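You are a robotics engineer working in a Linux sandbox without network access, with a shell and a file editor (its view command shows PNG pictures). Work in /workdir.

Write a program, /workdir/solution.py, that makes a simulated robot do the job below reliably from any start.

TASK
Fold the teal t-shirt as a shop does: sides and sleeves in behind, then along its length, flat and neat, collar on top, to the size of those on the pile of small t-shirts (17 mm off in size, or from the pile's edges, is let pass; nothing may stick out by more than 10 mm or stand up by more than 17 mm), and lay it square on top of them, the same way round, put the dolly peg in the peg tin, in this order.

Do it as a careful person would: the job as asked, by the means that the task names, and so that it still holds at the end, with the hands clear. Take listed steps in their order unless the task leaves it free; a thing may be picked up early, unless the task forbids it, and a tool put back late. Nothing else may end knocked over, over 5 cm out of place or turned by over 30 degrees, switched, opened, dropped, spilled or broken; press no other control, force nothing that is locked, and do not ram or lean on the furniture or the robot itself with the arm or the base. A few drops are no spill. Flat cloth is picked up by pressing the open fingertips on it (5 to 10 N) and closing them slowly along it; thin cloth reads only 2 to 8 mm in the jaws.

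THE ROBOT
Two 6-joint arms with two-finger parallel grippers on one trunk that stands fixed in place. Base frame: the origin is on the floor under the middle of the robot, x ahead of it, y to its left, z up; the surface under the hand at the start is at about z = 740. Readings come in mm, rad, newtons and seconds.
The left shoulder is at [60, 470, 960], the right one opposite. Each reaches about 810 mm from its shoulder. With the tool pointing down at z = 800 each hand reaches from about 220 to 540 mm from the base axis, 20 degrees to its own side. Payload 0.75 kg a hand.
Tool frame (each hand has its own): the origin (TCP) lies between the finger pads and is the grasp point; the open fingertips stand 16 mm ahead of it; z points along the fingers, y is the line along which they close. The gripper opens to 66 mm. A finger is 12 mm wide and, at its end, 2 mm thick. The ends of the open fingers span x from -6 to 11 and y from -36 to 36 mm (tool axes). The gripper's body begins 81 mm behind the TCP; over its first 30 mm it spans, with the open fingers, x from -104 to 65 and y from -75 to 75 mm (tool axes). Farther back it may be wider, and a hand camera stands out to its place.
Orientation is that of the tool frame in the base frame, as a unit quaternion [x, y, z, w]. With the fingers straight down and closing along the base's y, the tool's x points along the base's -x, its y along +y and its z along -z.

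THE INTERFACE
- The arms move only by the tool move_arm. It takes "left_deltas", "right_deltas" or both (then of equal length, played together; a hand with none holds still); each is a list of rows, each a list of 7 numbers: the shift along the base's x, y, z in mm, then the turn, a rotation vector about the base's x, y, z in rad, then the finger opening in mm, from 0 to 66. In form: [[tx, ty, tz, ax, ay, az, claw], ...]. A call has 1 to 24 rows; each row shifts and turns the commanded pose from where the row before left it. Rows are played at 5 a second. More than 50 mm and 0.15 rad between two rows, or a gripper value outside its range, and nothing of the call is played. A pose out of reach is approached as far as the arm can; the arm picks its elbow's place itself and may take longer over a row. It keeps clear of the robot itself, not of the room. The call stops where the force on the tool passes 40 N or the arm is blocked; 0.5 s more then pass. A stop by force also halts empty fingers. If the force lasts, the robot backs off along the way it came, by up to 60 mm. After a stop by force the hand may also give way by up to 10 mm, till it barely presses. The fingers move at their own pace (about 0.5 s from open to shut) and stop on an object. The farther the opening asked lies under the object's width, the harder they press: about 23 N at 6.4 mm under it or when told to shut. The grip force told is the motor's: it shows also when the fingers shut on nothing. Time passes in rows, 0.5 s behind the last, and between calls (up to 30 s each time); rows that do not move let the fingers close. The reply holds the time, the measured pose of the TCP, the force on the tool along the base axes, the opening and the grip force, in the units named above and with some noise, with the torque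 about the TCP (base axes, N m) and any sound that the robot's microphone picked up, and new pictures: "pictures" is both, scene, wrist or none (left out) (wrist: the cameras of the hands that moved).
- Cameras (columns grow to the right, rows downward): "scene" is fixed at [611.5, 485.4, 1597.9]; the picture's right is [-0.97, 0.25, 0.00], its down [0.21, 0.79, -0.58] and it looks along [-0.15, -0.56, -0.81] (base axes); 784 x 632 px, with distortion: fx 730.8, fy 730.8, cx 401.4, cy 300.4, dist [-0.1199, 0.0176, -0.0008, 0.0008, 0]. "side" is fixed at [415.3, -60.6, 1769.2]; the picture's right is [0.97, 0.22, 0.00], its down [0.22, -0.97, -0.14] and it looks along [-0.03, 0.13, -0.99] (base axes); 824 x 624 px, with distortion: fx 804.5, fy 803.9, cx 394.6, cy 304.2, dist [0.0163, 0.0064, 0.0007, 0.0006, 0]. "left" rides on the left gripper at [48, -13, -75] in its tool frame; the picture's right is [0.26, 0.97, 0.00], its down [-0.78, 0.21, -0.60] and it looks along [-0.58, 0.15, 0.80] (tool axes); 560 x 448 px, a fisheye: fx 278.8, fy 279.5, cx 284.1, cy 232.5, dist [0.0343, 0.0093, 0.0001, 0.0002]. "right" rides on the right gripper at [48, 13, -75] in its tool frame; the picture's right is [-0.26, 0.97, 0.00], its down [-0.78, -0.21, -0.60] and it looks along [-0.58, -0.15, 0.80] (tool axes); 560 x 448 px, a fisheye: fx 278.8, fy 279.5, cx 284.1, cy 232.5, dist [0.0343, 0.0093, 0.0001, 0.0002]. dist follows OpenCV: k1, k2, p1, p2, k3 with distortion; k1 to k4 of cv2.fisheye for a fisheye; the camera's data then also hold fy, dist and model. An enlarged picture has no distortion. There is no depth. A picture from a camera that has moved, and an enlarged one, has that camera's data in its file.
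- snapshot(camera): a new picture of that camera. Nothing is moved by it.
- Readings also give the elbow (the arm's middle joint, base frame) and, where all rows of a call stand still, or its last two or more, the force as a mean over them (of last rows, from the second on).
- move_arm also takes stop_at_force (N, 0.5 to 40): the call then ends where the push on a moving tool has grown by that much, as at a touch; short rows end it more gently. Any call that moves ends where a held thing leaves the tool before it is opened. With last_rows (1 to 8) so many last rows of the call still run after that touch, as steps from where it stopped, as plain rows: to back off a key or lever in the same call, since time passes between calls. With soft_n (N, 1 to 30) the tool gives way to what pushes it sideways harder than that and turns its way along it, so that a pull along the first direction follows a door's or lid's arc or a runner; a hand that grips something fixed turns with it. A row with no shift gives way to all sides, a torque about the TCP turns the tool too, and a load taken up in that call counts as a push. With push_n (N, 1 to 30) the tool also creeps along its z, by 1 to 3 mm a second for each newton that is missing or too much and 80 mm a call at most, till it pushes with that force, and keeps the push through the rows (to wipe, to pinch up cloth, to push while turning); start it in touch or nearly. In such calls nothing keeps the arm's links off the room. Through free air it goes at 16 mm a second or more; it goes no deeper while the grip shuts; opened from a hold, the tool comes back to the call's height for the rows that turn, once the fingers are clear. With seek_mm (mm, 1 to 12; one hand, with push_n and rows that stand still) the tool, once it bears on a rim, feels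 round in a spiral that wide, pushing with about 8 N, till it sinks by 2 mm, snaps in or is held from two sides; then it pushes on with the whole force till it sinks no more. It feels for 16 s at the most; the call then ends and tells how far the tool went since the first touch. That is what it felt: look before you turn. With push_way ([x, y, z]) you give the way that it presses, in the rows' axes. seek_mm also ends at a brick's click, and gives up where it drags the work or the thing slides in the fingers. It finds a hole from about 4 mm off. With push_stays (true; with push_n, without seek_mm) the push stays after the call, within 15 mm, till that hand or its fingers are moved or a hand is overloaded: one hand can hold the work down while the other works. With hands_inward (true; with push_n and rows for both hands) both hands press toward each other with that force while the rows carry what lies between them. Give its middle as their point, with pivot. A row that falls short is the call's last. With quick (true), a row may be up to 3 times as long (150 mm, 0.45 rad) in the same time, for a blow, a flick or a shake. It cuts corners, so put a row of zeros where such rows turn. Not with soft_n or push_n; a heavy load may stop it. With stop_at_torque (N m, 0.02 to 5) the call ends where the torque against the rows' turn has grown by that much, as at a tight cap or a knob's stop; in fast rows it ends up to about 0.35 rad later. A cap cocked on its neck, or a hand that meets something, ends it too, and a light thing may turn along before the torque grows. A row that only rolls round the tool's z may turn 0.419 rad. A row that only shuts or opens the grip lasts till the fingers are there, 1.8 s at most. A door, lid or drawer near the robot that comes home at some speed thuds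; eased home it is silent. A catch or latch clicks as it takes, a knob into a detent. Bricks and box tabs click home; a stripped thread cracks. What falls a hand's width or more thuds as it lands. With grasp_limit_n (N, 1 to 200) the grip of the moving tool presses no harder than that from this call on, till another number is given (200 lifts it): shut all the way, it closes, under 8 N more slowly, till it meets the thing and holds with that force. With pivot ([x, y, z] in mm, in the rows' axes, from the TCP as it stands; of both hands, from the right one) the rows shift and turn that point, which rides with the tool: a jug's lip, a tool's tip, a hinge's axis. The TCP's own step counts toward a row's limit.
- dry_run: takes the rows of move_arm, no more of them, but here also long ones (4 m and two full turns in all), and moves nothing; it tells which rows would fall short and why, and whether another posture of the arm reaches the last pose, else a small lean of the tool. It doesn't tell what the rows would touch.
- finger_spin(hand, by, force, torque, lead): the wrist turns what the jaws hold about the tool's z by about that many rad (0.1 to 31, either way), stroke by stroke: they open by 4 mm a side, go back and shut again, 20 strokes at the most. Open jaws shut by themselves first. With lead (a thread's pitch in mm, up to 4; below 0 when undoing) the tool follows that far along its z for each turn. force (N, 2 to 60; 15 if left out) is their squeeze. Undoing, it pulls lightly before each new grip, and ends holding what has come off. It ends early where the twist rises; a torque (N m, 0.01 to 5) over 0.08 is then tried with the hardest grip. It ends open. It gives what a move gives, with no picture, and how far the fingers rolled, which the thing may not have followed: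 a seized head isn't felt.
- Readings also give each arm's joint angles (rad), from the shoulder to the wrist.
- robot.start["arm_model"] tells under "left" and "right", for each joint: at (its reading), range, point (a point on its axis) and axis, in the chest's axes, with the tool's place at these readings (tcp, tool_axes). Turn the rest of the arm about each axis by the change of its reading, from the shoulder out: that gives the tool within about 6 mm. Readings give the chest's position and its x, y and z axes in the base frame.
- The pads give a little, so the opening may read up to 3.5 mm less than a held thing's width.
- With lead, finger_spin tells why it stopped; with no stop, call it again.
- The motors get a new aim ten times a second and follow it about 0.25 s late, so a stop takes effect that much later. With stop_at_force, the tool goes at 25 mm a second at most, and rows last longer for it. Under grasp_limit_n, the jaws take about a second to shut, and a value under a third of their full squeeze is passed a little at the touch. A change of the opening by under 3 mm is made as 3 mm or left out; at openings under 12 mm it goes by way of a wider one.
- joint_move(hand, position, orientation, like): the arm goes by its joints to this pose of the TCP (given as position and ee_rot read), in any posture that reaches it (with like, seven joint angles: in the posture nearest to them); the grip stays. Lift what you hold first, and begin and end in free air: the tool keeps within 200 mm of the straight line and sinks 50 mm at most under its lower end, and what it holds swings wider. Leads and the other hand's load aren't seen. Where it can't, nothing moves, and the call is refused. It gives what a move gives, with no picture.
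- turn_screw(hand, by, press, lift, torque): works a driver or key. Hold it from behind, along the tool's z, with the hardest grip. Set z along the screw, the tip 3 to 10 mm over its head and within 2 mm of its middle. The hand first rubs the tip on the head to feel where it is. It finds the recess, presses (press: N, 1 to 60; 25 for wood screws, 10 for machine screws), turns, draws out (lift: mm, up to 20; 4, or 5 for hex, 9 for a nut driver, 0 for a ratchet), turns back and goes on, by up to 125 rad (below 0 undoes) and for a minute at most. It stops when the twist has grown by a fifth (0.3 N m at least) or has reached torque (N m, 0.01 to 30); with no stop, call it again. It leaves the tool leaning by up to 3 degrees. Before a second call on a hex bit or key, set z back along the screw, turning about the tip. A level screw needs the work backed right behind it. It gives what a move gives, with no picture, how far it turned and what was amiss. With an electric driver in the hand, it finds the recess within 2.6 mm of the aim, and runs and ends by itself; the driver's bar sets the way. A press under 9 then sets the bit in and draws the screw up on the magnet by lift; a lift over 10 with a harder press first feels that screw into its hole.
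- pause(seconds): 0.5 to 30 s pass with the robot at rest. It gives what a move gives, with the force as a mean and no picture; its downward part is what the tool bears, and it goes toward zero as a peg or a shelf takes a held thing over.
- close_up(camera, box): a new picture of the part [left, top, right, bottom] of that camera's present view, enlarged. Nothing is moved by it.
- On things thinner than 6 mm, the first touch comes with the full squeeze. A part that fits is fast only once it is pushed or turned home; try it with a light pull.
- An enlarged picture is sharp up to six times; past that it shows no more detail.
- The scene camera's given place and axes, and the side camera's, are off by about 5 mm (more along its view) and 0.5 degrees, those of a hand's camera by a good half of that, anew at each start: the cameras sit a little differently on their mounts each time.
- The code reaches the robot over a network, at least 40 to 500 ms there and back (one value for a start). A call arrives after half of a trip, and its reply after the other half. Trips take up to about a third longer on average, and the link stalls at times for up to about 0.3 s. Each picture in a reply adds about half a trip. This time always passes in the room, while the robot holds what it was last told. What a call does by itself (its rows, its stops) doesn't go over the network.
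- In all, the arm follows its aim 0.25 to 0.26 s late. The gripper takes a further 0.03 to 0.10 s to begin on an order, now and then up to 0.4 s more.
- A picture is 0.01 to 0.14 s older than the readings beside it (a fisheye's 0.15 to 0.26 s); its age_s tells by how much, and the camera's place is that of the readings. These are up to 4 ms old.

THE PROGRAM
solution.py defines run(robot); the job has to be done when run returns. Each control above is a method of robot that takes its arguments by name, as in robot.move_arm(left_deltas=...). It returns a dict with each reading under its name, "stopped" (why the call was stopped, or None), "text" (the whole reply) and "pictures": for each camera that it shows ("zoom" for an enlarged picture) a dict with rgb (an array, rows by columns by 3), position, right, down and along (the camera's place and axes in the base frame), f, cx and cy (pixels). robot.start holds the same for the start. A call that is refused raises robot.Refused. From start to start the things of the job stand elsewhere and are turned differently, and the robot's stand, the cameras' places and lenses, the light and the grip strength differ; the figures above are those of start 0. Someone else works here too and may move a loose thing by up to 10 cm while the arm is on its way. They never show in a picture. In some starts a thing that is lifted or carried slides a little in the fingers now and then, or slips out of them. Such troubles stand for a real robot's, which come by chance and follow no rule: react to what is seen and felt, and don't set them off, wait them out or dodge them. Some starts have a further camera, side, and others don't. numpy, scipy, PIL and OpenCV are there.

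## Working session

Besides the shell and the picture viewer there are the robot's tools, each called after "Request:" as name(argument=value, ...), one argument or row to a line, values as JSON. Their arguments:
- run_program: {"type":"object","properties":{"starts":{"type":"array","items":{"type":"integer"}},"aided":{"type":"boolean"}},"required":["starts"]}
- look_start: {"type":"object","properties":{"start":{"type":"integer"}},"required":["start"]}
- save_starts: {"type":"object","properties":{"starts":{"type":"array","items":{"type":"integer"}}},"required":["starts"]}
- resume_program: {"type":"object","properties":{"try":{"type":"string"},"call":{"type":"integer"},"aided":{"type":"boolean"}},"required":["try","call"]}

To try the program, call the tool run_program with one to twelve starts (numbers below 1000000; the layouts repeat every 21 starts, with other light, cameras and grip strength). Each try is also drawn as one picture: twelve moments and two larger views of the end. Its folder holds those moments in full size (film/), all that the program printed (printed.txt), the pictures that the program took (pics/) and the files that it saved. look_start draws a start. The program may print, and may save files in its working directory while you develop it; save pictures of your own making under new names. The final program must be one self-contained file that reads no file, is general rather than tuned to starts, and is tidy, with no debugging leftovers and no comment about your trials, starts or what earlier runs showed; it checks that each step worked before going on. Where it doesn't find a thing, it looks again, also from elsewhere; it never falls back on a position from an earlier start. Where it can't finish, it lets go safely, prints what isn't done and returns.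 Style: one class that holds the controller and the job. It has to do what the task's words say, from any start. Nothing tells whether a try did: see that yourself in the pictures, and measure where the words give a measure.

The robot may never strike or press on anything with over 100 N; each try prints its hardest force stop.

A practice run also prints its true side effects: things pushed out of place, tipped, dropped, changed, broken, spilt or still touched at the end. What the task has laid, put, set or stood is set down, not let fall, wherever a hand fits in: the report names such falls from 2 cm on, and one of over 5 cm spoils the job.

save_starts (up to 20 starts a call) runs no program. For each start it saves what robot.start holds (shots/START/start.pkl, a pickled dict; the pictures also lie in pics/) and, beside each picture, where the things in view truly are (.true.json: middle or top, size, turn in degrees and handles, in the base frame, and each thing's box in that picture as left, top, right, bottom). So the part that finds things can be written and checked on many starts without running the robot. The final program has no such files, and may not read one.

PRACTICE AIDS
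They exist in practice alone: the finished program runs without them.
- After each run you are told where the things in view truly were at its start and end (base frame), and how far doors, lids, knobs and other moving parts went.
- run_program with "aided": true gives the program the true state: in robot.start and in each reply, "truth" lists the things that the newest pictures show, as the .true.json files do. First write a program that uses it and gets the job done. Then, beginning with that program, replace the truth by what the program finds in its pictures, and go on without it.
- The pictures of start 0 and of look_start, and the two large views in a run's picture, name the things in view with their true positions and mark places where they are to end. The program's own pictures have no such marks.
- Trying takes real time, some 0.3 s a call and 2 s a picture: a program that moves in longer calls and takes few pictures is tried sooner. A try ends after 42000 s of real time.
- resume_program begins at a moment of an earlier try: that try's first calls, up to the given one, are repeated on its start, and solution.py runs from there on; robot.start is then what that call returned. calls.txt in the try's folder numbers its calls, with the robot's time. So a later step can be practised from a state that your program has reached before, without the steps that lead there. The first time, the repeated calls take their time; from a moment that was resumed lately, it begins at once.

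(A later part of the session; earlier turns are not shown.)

```bash
cd /workdir && cat src/a_geometry.py src/c_control.py
```

```text
"""Fold the teal t-shirt, lay it on the pile, then put the dolly peg in the peg tin.

Lengths are in mm and angles in rad, in the base frame. A hand pose is the array
[x, y, z, heading, tilt, roll]: where the fingertips are, the way the hand leans, how far
it leans from straight down, and its turn about the fingers.
"""
from contextlib import suppress
from functools import cache
from itertools import islice, permutations, product
from types import SimpleNamespace as Bag

import cv2
import numpy as np
from scipy import ndimage
from scipy.optimize import least_squares
from scipy.spatial.transform import Rotation

HANDS = ("left", "right")
SIDE = {"left": 1.0, "right": -1.0}
TABLE = 740.0

# The arm: links, joint axes, and how its soft joints lag (degrees; plain, and per unit of load).
SHOULDER = {hand: np.array([60.0, 470.0 * SIDE[hand], 960.0]) for hand in HANDS}
UPPER_ARM, FOREARM, WRIST, FINGERTIP = 305.9, 300.0, 199.7, 16.0
JOINT_AXES = (2, 1, 1, 0, 1, 0)
TOOL_AXES = np.array([[0.0, 0, 1], [0, 1, 0], [-1, 0, 0]])
SAG = np.radians([0, -1.28, -0.35, 0, -0.5, 0])
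FRICTION = np.radians([0.22, 0.54, 0.13, 0.22, 0.28, 0.25])
LOAD_FRICTION = np.radians([0, 0.66, 0.81, 0, 0.3, 0])

# The front top edge of the trunk, which is wider than the table.
TRUNK = np.array([160.0, 0, 840])
# Balls (x, y, z, radius in tool axes) that cover a gripper with its brackets.
GRIPPER = np.array([
    [2, 0, 0, 22], [0, -18, -35, 32], [0, 18, -35, 32], [0, -50, -92, 36], [0, 50, -92, 36],
    [45, 0, -90, 36], [-60, 0, -105, 34], [-104, 0, -118, 44], [0, 0, -130, 50], [0, 0, -190, 50]], float)
# Outline of one finger as its camera sees it (tool axes, y from the finger's inner face).
FINGER = np.array([
    [-5, -1, 17], [-5, 3, 17], [8, -1, 17], [26, -4, -62], [22, 46, -70], [-20, -3, -70],
    [-12, 50, -44], [-12, 30, -24], [14, 46, -38]], float)

# The top view of the table: row = x, column = y.
CELL = 2.0
GRID = np.stack(np.meshgrid(np.arange(100, 960, CELL), np.arange(-960, 620, CELL), indexing="ij"), -1)


def vec(*values):
    return np.array(values, float)


def norm(v):
    return np.linalg.norm(v, axis=-1)


def unit(v):
    return np.asarray(v, float) / max(norm(v), 1e-9)


def bearing(v):
    return np.arctan2(v[..., 1], v[..., 0])


def way(angle):
    return np.stack([np.cos(angle), np.sin(angle)], -1)


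def left_of(v):
    return vec(-v[1], v[0])


def wrap(angle, period=2 * np.pi):
    return (angle + period / 2) % period - period / 2


def turn(axis, angle):
    """Rotation matrix about the x (0), y (1) or z (2) axis."""
    m, i, j = np.eye(3), (axis + 1) % 3, (axis + 2) % 3
    m[i, i] = m[j, j] = np.cos(angle)
    m[j, i], m[i, j] = np.sin(angle), -np.sin(angle)
    return m


def place(points, at):
    """Points of a thing's own frame, moved to at = (x, y, turn)."""
    out = np.array(points, float)
    out[..., :2] = out[..., :2] @ turn(2, at[2])[:2, :2].T + at[:2]
    return out


def place_all(points, places):
    """Points of a thing's own frame at each of many places."""
    x, y = np.asarray(points, float).T[:2, :, None]
    return places[:, None, :2] + x * way(places[:, 2:]) + y * way(places[:, 2:] + np.pi / 2)


def unplace(points, at):
    return (np.asarray(points, float) - at[:2]) @ turn(2, at[2])[:2, :2]


def raised(z):
    """The change of a pose that lifts it by z."""
    return vec(0, 0, z, 0, 0, 0)


def tool_frame(pose):
    axes = turn(2, pose[3]) @ turn(1, np.pi - pose[4]) @ turn(2, pose[5])
    return pose[:3] - FINGERTIP * axes[:, 2], axes


def arm_chain(hand, q):
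    """Forward kinematics: the TCP, the tool's axes, and each joint's axis and place."""
    frame, point, axes, points = np.eye(3), SHOULDER[hand], [], []
    for axis, length, angle in zip(JOINT_AXES, (0, UPPER_ARM, FOREARM, 0, WRIST, 0), q):
        axes.append(frame[:, axis])
        points.append(point)
        frame = frame @ turn(axis, angle)
        point = point + frame[:, 0] * length
    return point, frame @ TOOL_AXES, np.array(axes), np.array(points)


def arm_joints(hand, tcp, axes):
    """Inverse kinematics, elbow up."""
    w = tcp - WRIST * axes[:, 2] - SHOULDER[hand]
    d = np.clip(norm(w), 50, UPPER_ARM + FOREARM - 0.01)
    lift = np.arccos((UPPER_ARM ** 2 + d * d - FOREARM ** 2) / (2 * UPPER_ARM * d))
    bend = np.arccos((d * d - UPPER_ARM ** 2 - FOREARM ** 2) / (2 * UPPER_ARM * FOREARM))
    base, raised = bearing(w), -np.arctan2(w[2], norm(w[:2])) - lift
    m = (turn(2, base) @ turn(1, raised + bend)).T @ axes @ TOOL_AXES.T
    return vec(base, raised, bend, np.arctan2(m[1, 0], -m[2, 0]), np.arccos(np.clip(m[0, 0], -1, 1)),
               np.arctan2(m[0, 1], m[0, 2]))


def reachable(hand, pose, bend=0.4):
    """Whether a pose keeps the elbow bent by so much, the joints in their ranges and the gripper off the trunk."""
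    tcp, axes = tool_frame(pose)
    q = arm_joints(hand, tcp, axes)
    if not (bend < q[2] < 2.7 and -3.0 < q[1] < -0.23 and abs(q[3]) < 1.9 and 0.33 < q[4] < 2.1 and abs(q[5]) < 2.9):
        return False
    beyond = np.maximum(tcp + GRIPPER[:, :3] @ axes.T - TRUNK, 0)
    return (np.hypot(beyond[:, 0], beyond[:, 2]) - GRIPPER[:, 3]).min() > 15


def joint_lag(hand, q, going):
    """How far the command has to lead each joint, for the ways (-1 to 1) in which they last moved."""
    tcp, _, axes, points = arm_chain(hand, q)
    load = np.zeros(6)
    for mass, at, last in ((1.03, points[2], 1), (0.68, points[3], 2), (1.0, tcp, 5)):
        load[:last + 1] -= mass * np.cross(axes, at - points)[:last + 1, 2] / 1000
    return SAG * load + going * (FRICTION + LOAD_FRICTION * abs(load))


def outward(hand, point):
    """The bearing of a point from the hand's shoulder."""
    return bearing(point[..., :2] - SHOULDER[hand][:2])


def holding(grasp, at, skew=0.0):
    """The pose of a grasp (given in a thing's own frame) on the thing at a place, or None if it is out of reach."""
    if norm(at[:2] - SHOULDER[grasp.hand][:2]) > 680 + 200 * grasp.tilt:
        return None
    tip = place(grasp.tip, at)
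    home = outward(grasp.hand, tip)
    pose = vec(*tip, home + wrap(at[2] + grasp.heading + skew - home), grasp.tilt, 0)
    return pose if abs(pose[3] - home) < 2.2 and reachable(grasp.hand, pose) else None


def arm_balls(hand, tcp, axes):
    """Middles and radii of balls that cover an arm."""
    shoulder, elbow, wrist = arm_chain(hand, arm_joints(hand, tcp, axes))[3][1:4]
    links = np.vstack([np.linspace(wrist, elbow, 7), np.linspace(elbow, shoulder, 7)])
    return np.vstack([tcp + GRIPPER[:, :3] @ axes.T, links]), np.r_[GRIPPER[:, 3], [45.0] * 14]


def balls_gap(a, b):
    return (norm(a[0][:, None] - b[0]) - a[1][:, None] - b[1]).min()


def clearance(poses):
    """The gap between the two arms in these poses."""
    return balls_gap(*(arm_balls(hand, *tool_frame(poses[hand])) for hand in HANDS))


def pose_options(hand, tip, heading, tilt):
    """The poses with the fingertips at tip that the arm reaches, best first: near a heading and tilt, the elbow bent."""
    home = outward(hand, tip)
    heading = home + wrap(heading - home)
    steepest = np.interp(tip[2] - TABLE, (5, 110, 300), (0.84, 1.2, 1.6))
    leans = np.array(list(product([heading, *(home + np.arange(-2.1, 2.2, 0.14))],
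                                  [min(tilt, steepest), *np.arange(steepest, -0.1, -0.06)])))
    along = np.c_[np.sin(leans[:, 1:]) * way(leans[:, 0]), -np.cos(leans[:, 1])]
    stretch = norm(tip - (WRIST + FINGERTIP) * along - SHOULDER[hand])
    costs = (leans - (heading, tilt)) ** 2 @ (1, 0.6) + (np.maximum(stretch - 560, 0) / 50) ** 2
    for i in np.argsort(costs):
        pose = vec(*tip, *leans[i], 0)
        if stretch[i] < 600 and reachable(hand, pose):
            yield Bag(pose=pose, cost=costs[i], balls=arm_balls(hand, *tool_frame(pose)))


def poses_at(tips, likes):
    """For each hand a pose at its tip, near its liked (heading, tilt), the hands clear of each other; or None."""
    for count in (1, 12, 70):
        options = [list(islice(pose_options(hand, tips[hand], *likes[hand]), count)) for hand in tips]
        for choice in sorted(product(*options), key=lambda choice: sum(option.cost for option in choice)):
            if len(choice) == 1 or balls_gap(choice[0].balls, choice[1].balls) > 18:
                return {hand: option.pose for hand, option in zip(tips, choice)}
    return None


# Poses of the right hand (the left one mirrors them): out of the way, and three that overlook the table.
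REST = (300, -470, 1080, 0, 0, 0)
ACROSS = (460, -215, 1160, 0.8, 0.43, 2.0)
OVER = (378, -185, 1140, 0.5, 0.1, -1.45)
WIDE = (400, -556, 1210, 0.5, 0.25, 1.7)
# Close looks at the solid things: distance, and heading off the arm's own.
CLOSE_LOOKS = {"tin": ((230, 0.0),), "peg": ((200, 0.9), (110, 0.0)), "pile": ((340, 0.8), (340, 0.0))}
# Where they can be gripped (place in their own frame, the jaws' lie, a penalty), and what the jaws then read.
GRASPS = {"peg": [(0, 0, 2, 0, 0)],
          "tin": [(x, y, 28, 0, abs(x) / 150) for x in (-35, 0, 35) for y in (-49, 49)]
          + [(x, 0, 28, np.pi / 2, 0.4) for x in (-74, 74)]}
GRIPPED = {"peg": (8, 19), "tin": (0.6, 7)}
# Where the peg fits into the tin: how far beside its middle, and how much turned.
BERTHS = [(0, 0), (0, -0.3), (0, 0.3), (0, -0.6), (0, 0.6), (-18, 0), (18, 0)]
# The height from which the shirt hangs free.
HANG = 440.0
# Under this area the shirt is a heap; over so many cells of its print, it lies face up.
HEAP_AREA, DUCK_CELLS = 55000, 30
# What must be clear for the folding, about the middle of the hem.
WORK_AREA = mirrored([(-70, 0), (-70, 250), (320, 270), (440, 150), (460, 0)])


class Unfinished(Exception):
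    """A step of the job could not be done."""


class ShirtFolder:
    """The controller and the job."""

    def __init__(self, robot):
        self.robot, self.reply = robot, robot.start
        # What the calibration finds. A hand: six joint offsets, then the turn and shift of its camera.
        self.errors = {"left": np.zeros(12), "right": np.zeros(12), "scene": np.zeros(6), "side": np.zeros(6)}
        self.white, self.things, self.homes, self.arms = {}, {}, {}, {}
        self.room, self.cloth, self.bench = None, None, vec(300, 0, 0)
        self.last_held, self.loaded = np.zeros((2, 2)), False
        for hand in HANDS:
            self.arms[hand] = Bag(grip=66, floor=TABLE + 4)
            self.take_stock(hand, [np.zeros(6)])

    # ---- Readings

    def measured(self, hand):
        return vec(*self.reply[hand + "_position"]), Rotation.from_quat(self.reply[hand + "_ee_rot"]).as_matrix()

    def joints(self, hand):
        return arm_joints(hand, *self.measured(hand))

    def gap(self, hand):
        return self.reply[hand + "_finger_gap"]

    def tip(self, hand):
        """Where the fingertips truly are."""
        tcp, axes = arm_chain(hand, self.joints(hand) + self.errors[hand][:6])[:2]
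        return tcp + FINGERTIP * axes[:, 2]

    def actual(self, hand, like):
        """The pose that the hand is in, with the roll of the pose like."""
        axes = self.measured(hand)[1] @ turn(2, -like[5])
        tip = self.tip(hand)
        heading = like[3] + wrap(bearing(axes[:, 1]) - np.pi / 2 - like[3])
        return vec(*tip, heading, np.arctan2(axes[:2, 2] @ way(heading), -axes[2, 2]), like[5])

    # ---- Motion

    def between(self, hand, start, goal, share):
        """A pose on the way, leaning further where it would be out of reach."""
        pose = start + (goal - start) * share
        for extra in np.arange(0, 0.6, 0.04):
            leaning = pose + vec(0, 0, 0, 0, extra, 0)
            if share == 1 or reachable(hand, leaning, 0.3):
                return leaning
        return pose

    def aim(self, hand, pose):
        """The command that brings the hand to a pose, allowing for sag and friction."""
        arm = self.arms[hand]
        q = arm_joints(hand, *tool_frame(pose)) - self.errors[hand][:6]
        arm.going = np.clip(arm.going + (q - arm.q) / 0.004, -1, 1)
        arm.q = q
        lead = q + joint_lag(hand, q, arm.going)
        lead[2] = max(lead[2], 0.16)
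        return arm_chain(hand, lead)[:2]

    def move(self, plan, step=45.0, **options):
        """Play a plan: for each hand that moves, equally many stops, each a pose or (pose, opening).

        A pose of None stays where the hand is. Returns whether the whole plan was played.
        """
        stops = {hand: [s if isinstance(s, tuple) else (s, None) for s in plan[hand]] for hand in plan}
        rows = {hand: [] for hand in plan}
        for leg in zip(*stops.values()):
            start = {hand: self.arms[hand].pose for hand in plan}
            goal = {hand: start[hand] if pose is None else pose for hand, (pose, _) in zip(plan, leg)}
            grips = {hand: (self.arms[hand].grip, self.arms[hand].grip if grip is None else grip)
                     for hand, (_, grip) in zip(plan, leg)}
            count = max(max(norm((goal[h] - start[h])[:3]) / step, norm((goal[h] - start[h])[3:]) / 0.13) for h in plan)
            for share in np.linspace(0, 1, max(2, int(np.ceil(count)) + 1))[1:]:
                poses = {hand: self.between(hand, start[hand], goal[hand], share) for hand in plan}
                shifts = {}
                for hand, pose in poses.items():
                    arm = self.arms[hand]
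                    tcp, axes = self.aim(hand, pose)
                    shifts[hand] = np.r_[tcp - arm.command[0], Rotation.from_matrix(axes @ arm.command[1].T).as_rotvec()]
                    arm.command, arm.pose, arm.grip = (tcp, axes), pose, grips[hand][1]
                most = 2.95 if options.get("quick") else 1
                parts = max(1, *(int(np.ceil(max(norm(s[:3]) / 49.5, norm(s[3:]) / 0.149) / most)) for s in shifts.values()))
                for hand, shift in shifts.items():
                    rows[hand] += [Bag(row=[*map(float, shift / parts), float(self.arms[hand].grip)], pose=poses[hand])] * parts
        total = len(rows[next(iter(plan))])
        size = int(np.ceil(total / np.ceil(total / 24)))
        for first in range(0, total, size):
            batch = {hand + "_deltas": [r.row for r in rows[hand][first:first + size]] for hand in plan}
            self.reply = self.robot.move_arm(**batch, **options)
            if self.reply["stopped"] or "out of reach" in self.reply["text"]:
                for hand in plan:
                    self.take_stock(hand, [r.pose for r in rows[hand][first:first + size]])
                return False
        return True

    def take_stock(self, hand, poses):
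        """Guess the command from the readings, as after a move along these poses that was cut short."""
        arm = self.arms[hand]
        arm.pose = self.actual(hand, min(poses, key=lambda p: norm(p[:3] - self.tip(hand))))
        arm.q, arm.going, arm.doubt = self.joints(hand), np.zeros(6), 5.0
        arm.command = arm_chain(hand, arm.q + joint_lag(hand, arm.q, arm.going))[:2]

    def learn(self, hand):
        """In free air, how far the hand is off tells where its command truly is."""
        arm = self.arms[hand]
        share = arm.doubt / (arm.doubt + 1)
        (tcp, axes), (meant, meant_axes) = self.measured(hand), arm_chain(hand, arm.q)[:2]
        twist = Rotation.from_matrix(axes @ meant_axes.T) ** share
        arm.command = arm.command[0] + share * (tcp - meant), twist.as_matrix() @ arm.command[1]
        arm.doubt = share + 0.02

    # ---- Cameras

    def view(self, name, picture=None):
        """A picture with its camera's data and its colour masks."""
        if picture is None:
            picture = self.robot.snapshot(camera=name)["pictures"][name]
        u, _, v = np.linalg.svd(np.column_stack([picture["right"], picture["down"], picture["along"]]))
        view = Bag(name=name, rgb=picture["rgb"], given=(vec(*picture["position"]), u @ v),
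                   focal=vec(picture["f"], picture.get("fy", picture["f"])), centre=vec(picture["cx"], picture["cy"]),
                   fisheye=picture.get("model") == "fisheye", dist=vec(*picture.get("dist", [0] * 5)))
        free = np.zeros(view.rgb.shape[:2], np.uint8)
        free[2:-2, 2:-2] = 1
        if name in HANDS:
            tcp, axes = self.measured(name)
            view.q = self.joints(name)
            view.position, view.axes = view.given
            view.given = (view.position - tcp) @ axes, axes.T @ view.axes
            free &= cv2.circle(np.zeros_like(free), np.int32(view.centre).tolist(), 310, 1, -1)
            for side in (1, -1):
                finger = (FINGER + vec(0, self.gap(name) / 2, 0)) * vec(1, side, 1)
                edges = np.linspace(finger[:, None], finger[None], 6).reshape(-1, 3)
                cv2.fillConvexPoly(free, cv2.convexHull(np.int32(project(view, tcp + edges @ axes.T))), 0)
            free = cv2.erode(free, np.ones((7, 7)))
        self.orient(view, self.errors)
        for hand in set(HANDS) - {name}:
            middles, radii = arm_balls(hand, *self.measured(hand))
            for pixel, size in zip(project(view, middles), 1.35 * radii / norm(middles - view.position)):
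                cv2.circle(free, np.int32(pixel).tolist(), int(size * view.focal[0]), 0, -1)
        view.free = free > 0
        if name not in self.white:
            self.white[name] = self.table_colour(view)
        view.masks = colour_masks(view.rgb, self.white[name])
        if self.loaded:
            view.masks.pile |= view.masks.teal | view.masks.duck
        return view

    @staticmethod
    def table_colour(view):
        rgb = view.rgb[view.free].astype(float)
        high, low = rgb.max(1), rgb.min(1)
        pale = (high > 0.7 * np.percentile(high, 95)) & (high - low < 0.3 * high)
        return np.median(rgb[pale], axis=0)

    @staticmethod
    def orient(view, errors):
        """Set a view's true place and axes from the calibration."""
        error, (position, axes) = errors[view.name], view.given
        position, axes = position + error[-3:], axes @ cv2.Rodrigues(error[-6:-3].copy())[0]
        if view.name in HANDS:
            tcp, tool = arm_chain(view.name, view.q + error[:6])[:2]
            position, axes = tcp + tool @ position, tool @ axes
        view.position, view.axes = position, axes

    def calibrate(self, views):
        """Find the errors of arms and cameras, and the solid things' places, from how all views agree."""
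        found = {name: agreeing([s for view in views for s in sightings(view, name)], 70) for name in THINGS}
        rough = {name: max(group, key=lambda s: (s.whole, s.seen[1].mean())).at for name, group in found.items() if group}
        found = {name: [s for s in found[name] if s.whole] for name in rough}
        spread = np.r_[np.tile(np.r_[0.02, 0.025, 0.025, 0.045, 0.04, 0.045, [0.005] * 3, [2.0] * 3], 2),
                       np.tile(np.r_[[0.007] * 3, [4.0] * 3], 2)]

        def unpack(x):
            errors = dict(zip(self.errors, np.split(x[:36] * spread, (12, 24, 30))))
            return errors, dict(zip(found, x[36:].reshape(-1, 3) * vec(10, 10, 0.1)))

        def misfit(x):
            errors, places = unpack(x)
            for view in views:
                self.orient(view, errors)
            misses = [sighting_error(s, name, places[name]) for name in found for s in found[name]]
            return np.concatenate([x[:36], 0.05 * (x - start)[36:], *misses])

        start = np.concatenate([np.zeros(36), *(at / vec(10, 10, 0.1) for at in rough.values())])
        fit = least_squares(misfit, start, loss="soft_l1", max_nfev=40, diff_step=1e-4)
        fit = least_squares(misfit, fit.x, loss="cauchy", f_scale=1.5, max_nfev=20, diff_step=1e-4)
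        misfit(fit.x)
        self.errors, self.things = unpack(fit.x)
```

```bash
cd /workdir && cat src/d_things.py src/e_cloth.py
```

```text
    # ---- Looking

    @staticmethod
    def own(hand, pose):
        """A pose of the right hand, mirrored for the left."""
        return vec(*pose) * (vec(1, -1, 1, -1, 1, -1) if hand == "left" else 1)

    def route(self, goals, grip, height=TABLE + 130):
        """A plan that takes empty hands over the things to these poses, one after the other if they would meet."""
        plan = {}
        for hand, goal in goals.items():
            up, over = self.arms[hand].pose.copy(), goal.copy()
            up[2], over[2] = max(up[2], height), max(over[2], height)
            plan[hand] = [up, (over, grip), goal]
        for first in (None, *HANDS):
            ways = {h: [self.between(h, plan[h][0], plan[h][1][0], np.clip(2 * t - (h != first), 0, 1) if first else t)
                        for t in np.linspace(0.1, 0.9, 9)] for h in plan}
            if len(plan) < 2 or min(clearance(dict(zip(ways, poses))) for poses in zip(*ways.values())) > 5:
                break
        if first:
            plan = {h: [p[0], p[1], None, p[2]] if h == first else [p[0], None, p[1], p[2]] for h, p in plan.items()}
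        return plan

    def travel(self, goals, grip=None):
        """Take empty hands to these poses, and the other hand out of their way. Returns whether they got there."""
        goals = dict(goals)
        for hand in HANDS:
            if hand not in goals and (self.arms[hand].pose[1] * SIDE[hand] < 400 or self.arms[hand].pose[2] < 1000):
                goals[hand] = self.own(hand, REST)
        for _ in range(2):
            if not goals or self.move(self.route(goals, grip)):
                for hand in goals:
                    self.learn(hand)
                return True
            for hand in goals:
                self.retreat(hand)
        return False

    def retreat(self, hand):
        """After a move that was cut short, bring an empty hand back to its rest by its joints."""
        if self.tip(hand)[2] < TABLE + 120:
            self.move({hand: [self.arms[hand].pose + raised(90)]})
        tcp, axes = tool_frame(self.own(hand, REST))
        with suppress(self.robot.Refused):
            self.reply = self.robot.joint_move(hand=hand, position=tcp.tolist(), like=self.robot.start[hand + "_joint angles"],
                                               orientation=Rotation.from_matrix(axes).as_quat().tolist())
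            self.take_stock(hand, [self.own(hand, REST)])

    def look_from(self, goals):
        self.travel(goals, 66)
        return [self.view(hand) for hand in goals]

    def look_at(self, hand, point, distance, aside=0.0):
        """A view of a point, with the fingers aimed at it from a distance; None if it is too far off."""
        heading = outward(hand, point) + aside
        for tilt in np.arange(0.1, 1.0, 0.05):
            pose = vec(*(point + distance * vec(*(-np.sin(tilt) * way(heading)), np.cos(tilt))), heading, tilt, 0)
            if reachable(hand, pose, 0.6):
                return self.look_from({hand: pose})[0]
        return None

    def survey(self):
        """Look the table over, calibrate, and find the table's edges and the things on it."""
        self.travel({}, 66)
        views = [self.view(name) for name in self.robot.start["pictures"] if name not in HANDS]
        for pose in (WIDE, ACROSS, OVER):
            views += self.look_from({hand: self.own(hand, pose) for hand in HANDS})
        self.calibrate(views)
        for hand, names in (("left", ("tin", "peg")), ("right", ("peg", "tin", "pile"))):
            for name in names:
                if name in self.things:
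                    point = vec(*self.things[name][:2], THINGS[name].z)
                    views += [self.look_at(hand, point, *how) for how in CLOSE_LOOKS[name]]
        views = [view for view in views if view]
        self.calibrate(views)
        cloth = cloth_map(views[:8])
        if cloth is None:
            raise Unfinished("the teal t-shirt is not in sight")
        self.cloth = cloth
        self.room = table_room(views, self.keep_out() < 0)
        for name in THINGS:
            if name not in self.things:
                self.locate(name)

    def nearer_hand(self, point):
        return min(HANDS, key=lambda hand: norm(point[:2] - SHOULDER[hand][:2]))

    def sight(self, name, views):
        """Take a thing's place from the views, if they show it. Returns whether they show all of it."""
        found = [s for view in views if view for s in sightings(view, name) if sample(self.room, s.at[None, :2])[0] > -20]
        if not found:
            return False
        best = max(found, key=lambda s: (s.whole, s.seen[1].mean()))
        at = best.at
        if best.whole:
            at = least_squares(lambda at: sighting_error(best, name, at), at, x_scale=(10, 10, 0.1)).x
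        before = self.things.get(name, at)[2]
        self.things[name] = vec(*at[:2], before + wrap(at[2] - before, np.pi))
        return best.whole

    def locate(self, name, hand=None):
        """Look at a thing from close by; where it is not where it was, search the table for it."""
        distance, searches = CLOSE_LOOKS[name][-1][0], [OVER, WIDE, ACROSS]
        for attempt in range(12):
            before = self.things.get(name)
            if before is not None:
                point = vec(*before[:2], THINGS[name].z)
                eye = hand if hand and attempt < 6 else self.nearer_hand(point)
                view = self.look_at(eye, point, distance + 30 * (attempt // 3), (0, 0.6, -0.6)[attempt % 3])
                if self.sight(name, [view]) and norm(self.things[name][:2] - before[:2]) < 35:
                    return self.things[name]
            if self.things.get(name) is before:
                self.sight(name, self.look_from({h: self.own(h, searches[attempt % 3]) for h in HANDS}))
        raise Unfinished(f"the {name} cannot be found")

    # ---- The tin and the peg

    def keep_out(self, without=None):
        """Distance of each cell from the other things on the table."""
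        taken = self.cloth.mask.copy() if self.cloth else np.zeros(GRID.shape[:2], bool)
        for name, at in self.things.items():
            if name != without:
                taken |= draw(cv2.convexHull(np.float32(place(THINGS[name].skin, at)[:, :2]))[:, 0])
        return -depth_in(taken)

    def free_places(self, name, room, toward, pull):
        """Places (x, y, turn) where the thing stands on the table, best first: with most room, and near a point."""
        spots = GRID[::10, ::10].reshape(-1, 2)
        spots = spots[np.min([norm(spots - SHOULDER[hand][:2]) for hand in HANDS], axis=0) < 800]
        room, skin = np.minimum(room, self.keep_out(name) - 35), THINGS[name].skin[:16, :2]
        places, scores = [], []
        for angle in np.arange(12) * np.pi / 12:
            points = spots[:, None] + place(skin, vec(0, 0, angle))
            stands = sample(self.room, points).min(1) > 10
            places.append(np.c_[spots, np.full(len(spots), angle)][stands])
            scores.append((np.minimum(sample(room, points).min(1), 60) - pull * norm(spots - toward))[stands])
        best = np.vstack(places)[np.argsort(-np.concatenate(scores))[:1500]]
        return [at + vec(0, 0, half) for at in best for half in (0, np.pi)]

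    def carrying(self, name, start, goals, hands=HANDS):
        """How one hand can take the thing at start and set it down level at the first goal that allows it."""
        grasps = []
        for hand in hands:
            for x, y, z, along, penalty in GRASPS[name]:
                for heading, skew, tilt in product(along + vec(0, np.pi), (0, -0.25, 0.25), np.arange(0, 0.85, 0.1)):
                    grasp = Bag(hand=hand, tip=vec(x, y, TABLE + z), heading=heading, tilt=tilt)
                    grasp.take = holding(grasp, start, skew)
                    if grasp.take is not None:
                        grasp.cost = penalty + tilt + 3 * abs(skew) + 0.3 * abs(grasp.take[3] - outward(hand, grasp.take))
                        grasps.append(grasp)
        grasps.sort(key=lambda grasp: grasp.cost)
        for goal in goals:
            for grasp in grasps:
                grasp.put, grasp.goal = holding(grasp, goal), goal
                if grasp.put is not None:
                    return grasp
        return None

    def carry(self, name, grasp, rise=0.0):
        """Take the thing and set it down rise above the table. Returns whether it was held all the way."""
        hand, (low, high) = grasp.hand, GRIPPED[name]
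        take, put = (pose + raised(self.arms[hand].floor - TABLE - 2) for pose in (grasp.take, grasp.put))
        self.travel({hand: take + raised(45)}, 36)
        if not (self.move({hand: [take, (None, 0)]}, step=15) and low < self.gap(hand) < high):
            self.let_go(hand, take[2])
            return False
        self.homes.setdefault(name, self.things[name])
        held = unplace(place(THINGS[name].skin, self.things[name])[:, :2], take[[0, 1, 3]])
        swept = np.vstack([place(held, pose[[0, 1, 3]]) for pose in np.linspace(take, put, 25)[1:]])
        lift = raised(14 if sample(self.keep_out(name), swept).min() > 5 else 70 if rise else 110)
        if not (self.move({hand: [take + lift, put + lift]}, step=35) and self.gap(hand) > low):
            self.things[name] = vec(*self.tip(hand)[:2], self.things[name][2] + self.arms[hand].pose[3] - take[3])
            self.let_go(hand, take[2] + rise)
            return False
        self.things[name] = grasp.goal
        self.let_go(hand, put[2] + rise)
        return True

    def let_go(self, hand, z):
        """Lower what the hand may still hold to the height z, open, and rise."""
        pose = self.arms[hand].pose.copy()
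        if self.gap(hand) > 0.7:
            pose[2] = z
            self.move({hand: [pose]}, step=12)
        self.move({hand: [(None, min(self.gap(hand) + 13, 40)), pose + raised(65)]}, step=25)

    def bring(self, name, goals, rise=0.0):
        """One try at bringing the thing to one of the goals; if no hand can, to where both hands reach it."""
        at = self.locate(name)
        grasp = self.carrying(name, at, goals)
        if grasp is None:
            relays = self.free_places(name, self.room, vec(370, 0), 0.25)[:300]
            grasp, rise = self.carrying(name, at, (relay for relay in relays if self.carrying(name, relay, goals[:20]))), 0.0
        if grasp is None:
            raise Unfinished(f"the {name} is out of reach")
        if grasp.hand != self.nearer_hand(at):
            grasp = self.carrying(name, self.locate(name, grasp.hand), [grasp.goal], [grasp.hand])
        return grasp is not None and self.carry(name, grasp, rise)

    def clear_away(self, name):
        """Set the thing aside if it lies where the shirt is to be folded."""
        away = -depth_in(draw(place(WORK_AREA, self.bench)) | self.way_to_pile())
        goals = self.free_places(name, np.minimum(away, 2 * self.room), vec(560, 400), 0.06)
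        goals = goals[next((i for i, at in enumerate(goals) if self.carrying(name, at, [at])), 0):][:300]
        enough = min(0, sample(away, place(THINGS[name].skin, goals[-1])).min()) - 12
        for _ in range(7):
            if sample(away, place(THINGS[name].skin, self.things[name])).min() > enough:
                return
            self.bring(name, goals)
            self.locate(name)
        raise Unfinished(f"the {name} could not be set aside")

    def way_to_pile(self):
        """The cells over which the heap and the pile travel to the bench."""
        ends = np.vstack([self.cloth.outline, place(FOLDED * 1.3, self.things["pile"]), place(STRIP, self.bench)])
        return draw(cv2.convexHull(np.float32(ends))[:, 0])

    def put_tin_back(self):
        """Bring the tin back to where it stood; a little nearer if that is at the end of the arm's reach."""
        if "tin" not in self.homes:
            return
        home = self.homes["tin"]
        toward = SHOULDER[self.nearer_hand(home)][:2] - home[:2]
        home = home + vec(*(unit(toward) * np.clip(norm(toward) - 675, 0, 20)), 0)
        for _ in range(7):
            at = self.locate("tin")
            if norm(at[:2] - home[:2]) < 20 and abs(wrap(at[2] - home[2])) < 0.3:
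                return
            self.bring("tin", [home + vec(0, 0, skew) for skew in (0, -0.2, 0.2)])
        raise Unfinished("the tin could not be put back")

    def peg_in_tin(self):
        """Whether the peg is seen on the tin's floor."""
        hand = self.nearer_hand(self.things["tin"])
        floor = draw(place(rounded_box(144, 94, 15, (0,)), self.locate("tin", hand)))
        view = self.view(hand)
        return (from_above(view, view.masks.peg & view.free, TABLE + 10)[floor] > 0.5).sum() * CELL ** 2 > 450

    def put_peg_in_tin(self):
        for _ in range(7):
            if self.peg_in_tin():
                return
            tin = self.things["tin"]
            self.bring("peg", [vec(*place(vec(0, aside), tin), tin[2] + skew + half) for aside, skew in BERTHS
                               for half in (0, np.pi)], 5)
        raise Unfinished("the peg is not in the tin")

    # ---- Handling cloth

    def look_at_shirt(self):
        """Map the shirt from above, from more places where some of its outline is hidden."""
        views = []
        for pose in (ACROSS, OVER, WIDE):
            views += self.look_from({hand: self.own(hand, pose) for hand in HANDS})
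            if pose is ACROSS:
                views += [self.view(name) for name in self.robot.start["pictures"] if name not in HANDS]
            cloth = cloth_map(views)
            if cloth and (cloth.hidden < 0.04 or pose is WIDE):
                self.cloth = cloth
                return cloth
        raise Unfinished("the teal t-shirt is not in sight")

    def bite(self, point, out, **how):
        """Where and how to pinch: a point of the outline and the bearing out of the cloth there."""
        return Bag(**{"point": point, "out": way(out), "closing": out, "depth": self.DEPTH, "opening": self.OPENING,
                      "level": 0.0, "thickness": 10.0, **how})

    def edge_bite(self, at, toward, within=(-np.inf, np.inf), **how):
        """A bite at the outline's farthest point toward an angle of a frame, within a stretch of the frame's x."""
        local = unplace(self.cloth.outline, at)
        reach = np.where((local[:, 0] > within[0]) & (local[:, 0] < within[1]), local @ way(toward), -np.inf)
        near = norm(local - local[reach.argmax()]) < 25
        return self.bite(self.cloth.outline[near & (reach > reach.max() - 2)].mean(0), at[2] + toward, **how)

    def pinch_poses(self, bites):
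        """The poses for bites, or None if one is out of reach."""
        likes, tips = {}, {}
        for hand, bite in bites.items():
            home = outward(hand, bite.point)
            likes[hand] = home + wrap(bite.closing + np.pi / 2 - home, np.pi), 0.1
            tips[hand] = vec(*(bite.point - bite.depth * bite.out), self.arms[hand].floor + bite.level)
        poses = poses_at(tips, likes)
        for pose in (poses or {}).values():
            pose[:2] += 3 * way(pose[3])
        return poses

    def edge_shift(self, view, bite):
        """How far the cloth's edge about a bite lies from the map's in a close view."""
        patch, z = bite.point + GRID[:56, :56] - GRID[28, 28], TABLE + bite.level + 0.6 * bite.thickness
        seen = from_above(view, view.free & (view.masks.teal | ~view.masks.dark), z, patch) > 0.99
        seen &= norm(patch - bite.point) < 50
        cloth = from_above(view, view.masks.teal, z, patch)[seen]
        shifts = [vec(*shift) for shift in product(np.arange(-16, 17, 2), repeat=2)]
        return min(shifts, key=lambda s: abs(sample(self.cloth.mask, patch[seen] - s) - cloth).sum() + 0.25 * s @ s)

    def pinch(self, bites):
        """Press the open fingertips on the cloth and close them. Returns whether every hand holds cloth.

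        Each bite then tells where the cloth lay that is now at the jaws (held), and that in the map (mapped).
        """
        poses = self.pinch_poses(bites)
        if poses is None or not self.travel({h: pose + raised(34 + bites[h].thickness) for h, pose in poses.items()}, 36):
            return False
        shifts = {hand: self.edge_shift(self.view(hand), bites[hand]) for hand in poses}
        for hand, pose in poses.items():
            pose[:2] += shifts[hand]
        self.move({h: [(pose + raised(12 + bites[h].thickness), bites[h].opening), pose - raised(4)]
                   for h, pose in poses.items()}, step=15)
        for _ in range(4):
            deeper = {}
            for hand in poses:
                reach = norm(self.tip(hand)[:2] - SHOULDER[hand][:2])
                push = self.reply[hand + "_wrist_force"][2] - 2000 / reach
                if push < 4.0 and self.arms[hand].pose[2] > TABLE + bites[hand].level - 22:
                    deeper[hand] = [self.arms[hand].pose - raised((8.5 - push) * reach ** 2 / 400e3)]
            if not deeper or not self.move(deeper):
                break
        for hand, bite in bites.items():
            bite.held = self.tip(hand)[:2] - self.GATHER * bite.opening * bite.out
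            bite.mapped = bite.held - shifts[hand]
        self.move({hand: [(None, 0)] for hand in poses})
        for hand, bite in bites.items():
            arm = self.arms[hand]
            arm.pinched = arm.pose[3:5].copy()
            if bite.thickness <= 10:
                arm.floor = np.clip(self.tip(hand)[2], TABLE - 2, min(TABLE + 8, arm.floor + 3))
        return self.holds(poses)

    def holds(self, hands):
        return all(self.arms[hand].grip == 0 and self.gap(hand) > 0.8 for hand in hands)

    def lead(self, tracks, spin=0.0, step=45.0):
        """Lead held cloth along tracks (x, y, height over the table), turning the hands by spin on the way.

        Points out of reach are drawn in. Returns whether the cloth is still held at the end.
        """
        hands = list(tracks)
        last = np.array([self.arms[hand].pose for hand in hands])
        points = [last[:, :3]]
        for stop in zip(*tracks.values()):
            goal = np.array([point + vec(0, 0, self.arms[hand].floor) for hand, point in zip(hands, stop)])
            points += list(np.linspace(points[-1], goal, int(norm(goal - points[-1]).max() / (2 * step)) + 2)[1:])
        stops = []
        for tips in points[1:]:
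            for hand in hands:
                self.arms[hand].pinched[0] += spin / (len(points) - 1)
            likes = {hand: (self.arms[hand].pinched + pose[3:5]) / 2 for hand, pose in zip(hands, last)}
            for _ in range(40):
                poses = poses_at(dict(zip(hands, tips)), likes)
                if poses:
                    break
                tips = tips + [vec(*way(outward(hand, tip)), 0) * (-4 if tip[0] > 285 else 4) for hand, tip in zip(hands, tips)]
            else:
                return False
            last = np.array([poses[hand] for hand in hands])
            stops.append(last)
        for _ in range(3):
            arrived = self.move(dict(zip(hands, zip(*stops))), step)
            if arrived or not self.holds(hands):
                return arrived and self.holds(hands)
            passed = np.argmin([norm(stop[0, :3] - self.tip(hands[0])) for stop in stops])
            stops = stops[min(passed + 1, len(stops) - 1):]
        return False

    def release(self, strokes):
        """Open, and stroke each hand's pinch flat on the way out."""
        plan = {}
        for hand, stroke in strokes.items():
            pose = self.arms[hand].pose
            shares = [s for s in (1, 0.6, 0.3) if reachable(hand, pose + s * vec(*stroke, 0, 0, 0, 0), 0.3)]
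            out = pose + max(shares, default=0) * vec(*stroke, 0, 0, 0, 0)
            plan[hand] = [(None, self.PARTING), out, out + raised(50)]
        self.move(plan, step=25)

    def put_down(self):
        """After a slip or a miss, lay down on the bench what the hands still hold, and let go."""
        holding = [hand for hand in HANDS if self.holds([hand])]
        height = max([self.tip(hand)[2] - TABLE for hand in holding], default=0)
        if height > 150:
            for hand in set(HANDS) - set(holding):
                self.move({hand: [self.arms[hand].pose + raised(30), self.own(hand, REST)]})
            half = norm(self.tip("left") - self.tip("right")) / 2 - 10 if len(holding) == 2 else 0
            self.lead({hand: [place(vec(x, SIDE[hand] * half, z), self.bench) for x, z in ((300, HANG), (40, 60), (40, 14))]
                       for hand in holding})
        elif height > 35:
            self.lead({hand: [vec(*self.tip(hand)[:2], 25)] for hand in holding})
        shut = [hand for hand in HANDS if self.arms[hand].grip == 0]
        if shut:
            self.release({hand: vec(0, 0) for hand in shut})

    # ---- Spreading the shirt

    def lay(self, bites, end, facing, travel):
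        """Take the shirt by two points, let it hang, pull it taut, and lay it out toward the origin of the frame end.

        facing is then the bearing from the right hand to the left, and travel how far off the laying begins.
        """
        if not self.pinch(bites):
            return False
        left, right = bites["left"].held, bites["right"].held
        spin, half = wrap(facing - bearing(left - right)), max(norm(left - right) / 2 - 6, 85)
        hanging = place(vec(0.65 * travel, 0), end)

        def abreast(*stops):
            return {hand: [vec(*(place(vec(x, 0), end) + SIDE[hand] * half * way(facing)), z) for x, z in stops] for hand in HANDS}

        lift = {hand: [vec(*((left + right) / 2 * (1 - share) + hanging * share + SIDE[hand] * half * way(facing - spin * (1 - share))),
                           50 + share * (HANG - 50)) for share in np.linspace(0, 1, 6)] for hand in HANDS}
        if not self.lead(lift, spin):
            return False
        slack = 2 * half - norm(self.tip("left") - self.tip("right"))
        while half < 225:
            half += 12
            if not self.lead(abreast((0.65 * travel, HANG))):
                return False
            apart = norm(self.tip("left") - self.tip("right"))
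            if 2 * half - apart > min(slack, 4) + 10:
                half = (apart + min(slack, 4)) / 2 + self.TAUT
                break
        far = next((x for x in np.arange(travel, 0, -8) if poses_at(
            {hand: track[0] + vec(0, 0, TABLE + 4) for hand, track in abreast((x, HANG - 25)).items()},
            {hand: (0, 1.3) for hand in HANDS})), 0)
        if not self.lead(abreast((far - 25, HANG), (far, HANG - 35), (far - 15, 375), (45, 45)), step=self.LAY_STEP):
            return False
        half -= 4
        if not self.lead(abreast((12, self.LOW)), step=20):
            return False
        self.last_held = np.array([self.tip(hand)[:2] for hand in HANDS])
        self.release({hand: -self.STROKE * way(end[2]) for hand in HANDS})
        return True

    def drag(self, hand, bite, goal):
        """Pull the shirt over the table by one point."""
        if not (self.pinch({hand: bite}) and self.lead({hand: [vec(*bite.held, 22), vec(*goal, 22), vec(*goal, 10)]})):
            return False
        self.release({hand: vec(0, 0)})
        return True

    def corner_bites(self, pair):
        """Bites at two corners for the left and the right hand; across the tips of a heap."""
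        bites = {hand: self.bite(corner.point, bearing(corner.out)) for hand, corner in zip(HANDS, pair)}
        for bite in bites.values():
            if self.cloth.area < HEAP_AREA:
                bite.depth, bite.opening, bite.closing, bite.thickness = 24, 56, bite.closing + np.pi / 2, 20
        return bites

    def lay_by(self, pair, hem):
        """Lay the shirt out by two corners; first pull one of them nearer if its hand does not reach it."""
        for hand, other in (HANDS, HANDS[::-1]):
            bite = self.corner_bites(pair)[hand]
            if not self.pinch_poses({hand: bite}):
                toward = SHOULDER[hand][:2] - bite.point
                goal = bite.point + unit(toward) * max(norm(toward) - 655, 60)
                goal[0] = max(goal[0], self.bench[0] + 50)
                if not self.drag(other, bite, goal):
                    return False
                found = corners(self.look_at_shirt())
                pair = [min(found, key=lambda new: norm(new.point - old.point - (goal - bite.point) * (1 if h == hand else 0.35)))
                        for h, old in zip(HANDS, pair)]
        end = self.bench + vec(0 if hem else max(0, 60 - sample(self.room, self.bench[None, :2])[0]), 0, 0)
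        return self.lay(self.corner_bites(pair), end, np.pi / 2, 440 if hem else 390)

    def spread_once(self):
        """One step toward the shirt lying open: hang it by its hem if that is seen, else by another edge."""
        cloth = self.cloth

        def facing(pair):
            return bearing(pair[0].point - pair[1].point)

        def in_reach(pair):
            bites = self.corner_bites(pair).values()
            return all(any(self.pinch_poses({hand: bite}) for hand in HANDS) for bite in bites)

        found = edges(cloth)
        if cloth.area < HEAP_AREA:
            found.sort(key=lambda edge: -edge.length - 60 * sum(end.sharp for end in edge.ends))
        elif found and found[0].doubt < 2.3 and in_reach(found[0].ends):
            pair = found[0].ends[::-1] if len(cloth.duck) > DUCK_CELLS else found[0].ends
            if abs(wrap(facing(pair) - np.pi / 2)) < 1.75:
                return self.lay_by(pair, True)
            if self.pinch_poses(self.corner_bites(pair[::-1])):
                turned = 0.0 if abs(facing(pair[::-1])) < np.pi / 2 else np.pi
                return self.lay(self.corner_bites(pair[::-1]), vec(self.bench[0] + 150, 0, np.pi / 2 - turned), turned, 210)
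        else:
            found.sort(key=lambda edge: edge.doubt + 2 * sum(norm(self.last_held - end.point).min() < 60 for end in edge.ends))
        for edge in found[:10]:
            pair = edge.ends if facing(edge.ends) > 0 else edge.ends[::-1]
            if in_reach(pair) and edge.length > 170:
                return self.lay_by(pair, False)
        hand, point = min(product(HANDS, cloth.outline), key=lambda choice: norm(choice[1] - SHOULDER[choice[0]][:2]))
        bite = self.bite(point, bearing(point - cloth.centre), depth=22, opening=54)
        return self.drag(hand, bite, point + place(vec(150, 0), self.bench) - cloth.centre)

    def pull_sleeves(self, fit):
        """Pull both sleeves out at once."""
        top = fit.high[0]
        bites = {hand: self.edge_bite(fit.at, SIDE[hand] * 1.3, (top - 230, top - 80)) for hand in HANDS}
        if not self.pinch(bites):
            return False
        tracks = {}
        for hand, bite in bites.items():
            start = unplace(bite.held, fit.at)
            end = vec(max(start[0] + 8, min(start[0] + 45, top - 135)), SIDE[hand] * min(abs(start[1]) + 55, self.SPAN))
            tracks[hand] = [place(vec(*stop), fit.at) for stop in ((*start, 30), (*end, 25), (*end, self.LOW))]
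        if not self.lead(tracks, step=25):
            return False
        self.release({hand: self.STROKE * bite.out for hand, bite in bites.items()})
        return True

    def spread(self):
        """Get the shirt to lie flat on the bench, face down, its hem toward the robot. Returns its frame."""
        pulls = 0
        for _ in range(self.TRIES):
            cloth = self.look_at_shirt()
            fit = lie(cloth, SHIRT, self.bench)
            self.note("spread", fit)
            placed = norm(fit.at[:2] - self.bench[:2]) < 75 and abs(fit.at[2] - self.bench[2]) < 0.22
            nearly = placed and len(cloth.duck) <= DUCK_CELLS and fit.overlap > 0.77 and fit.high[0] - fit.low[0] > 365
            if nearly and (fit.overlap > 0.92 or pulls and fit.overlap > 0.82) and min(fit.high[1], -fit.low[1]) > 205:
                return fit.at
            pulls = pulls + 1 if nearly and pulls < 2 else 0
            if not (self.pull_sleeves(fit) if pulls else self.spread_once()):
                self.put_down()
        raise Unfinished("the t-shirt could not be spread out")
```

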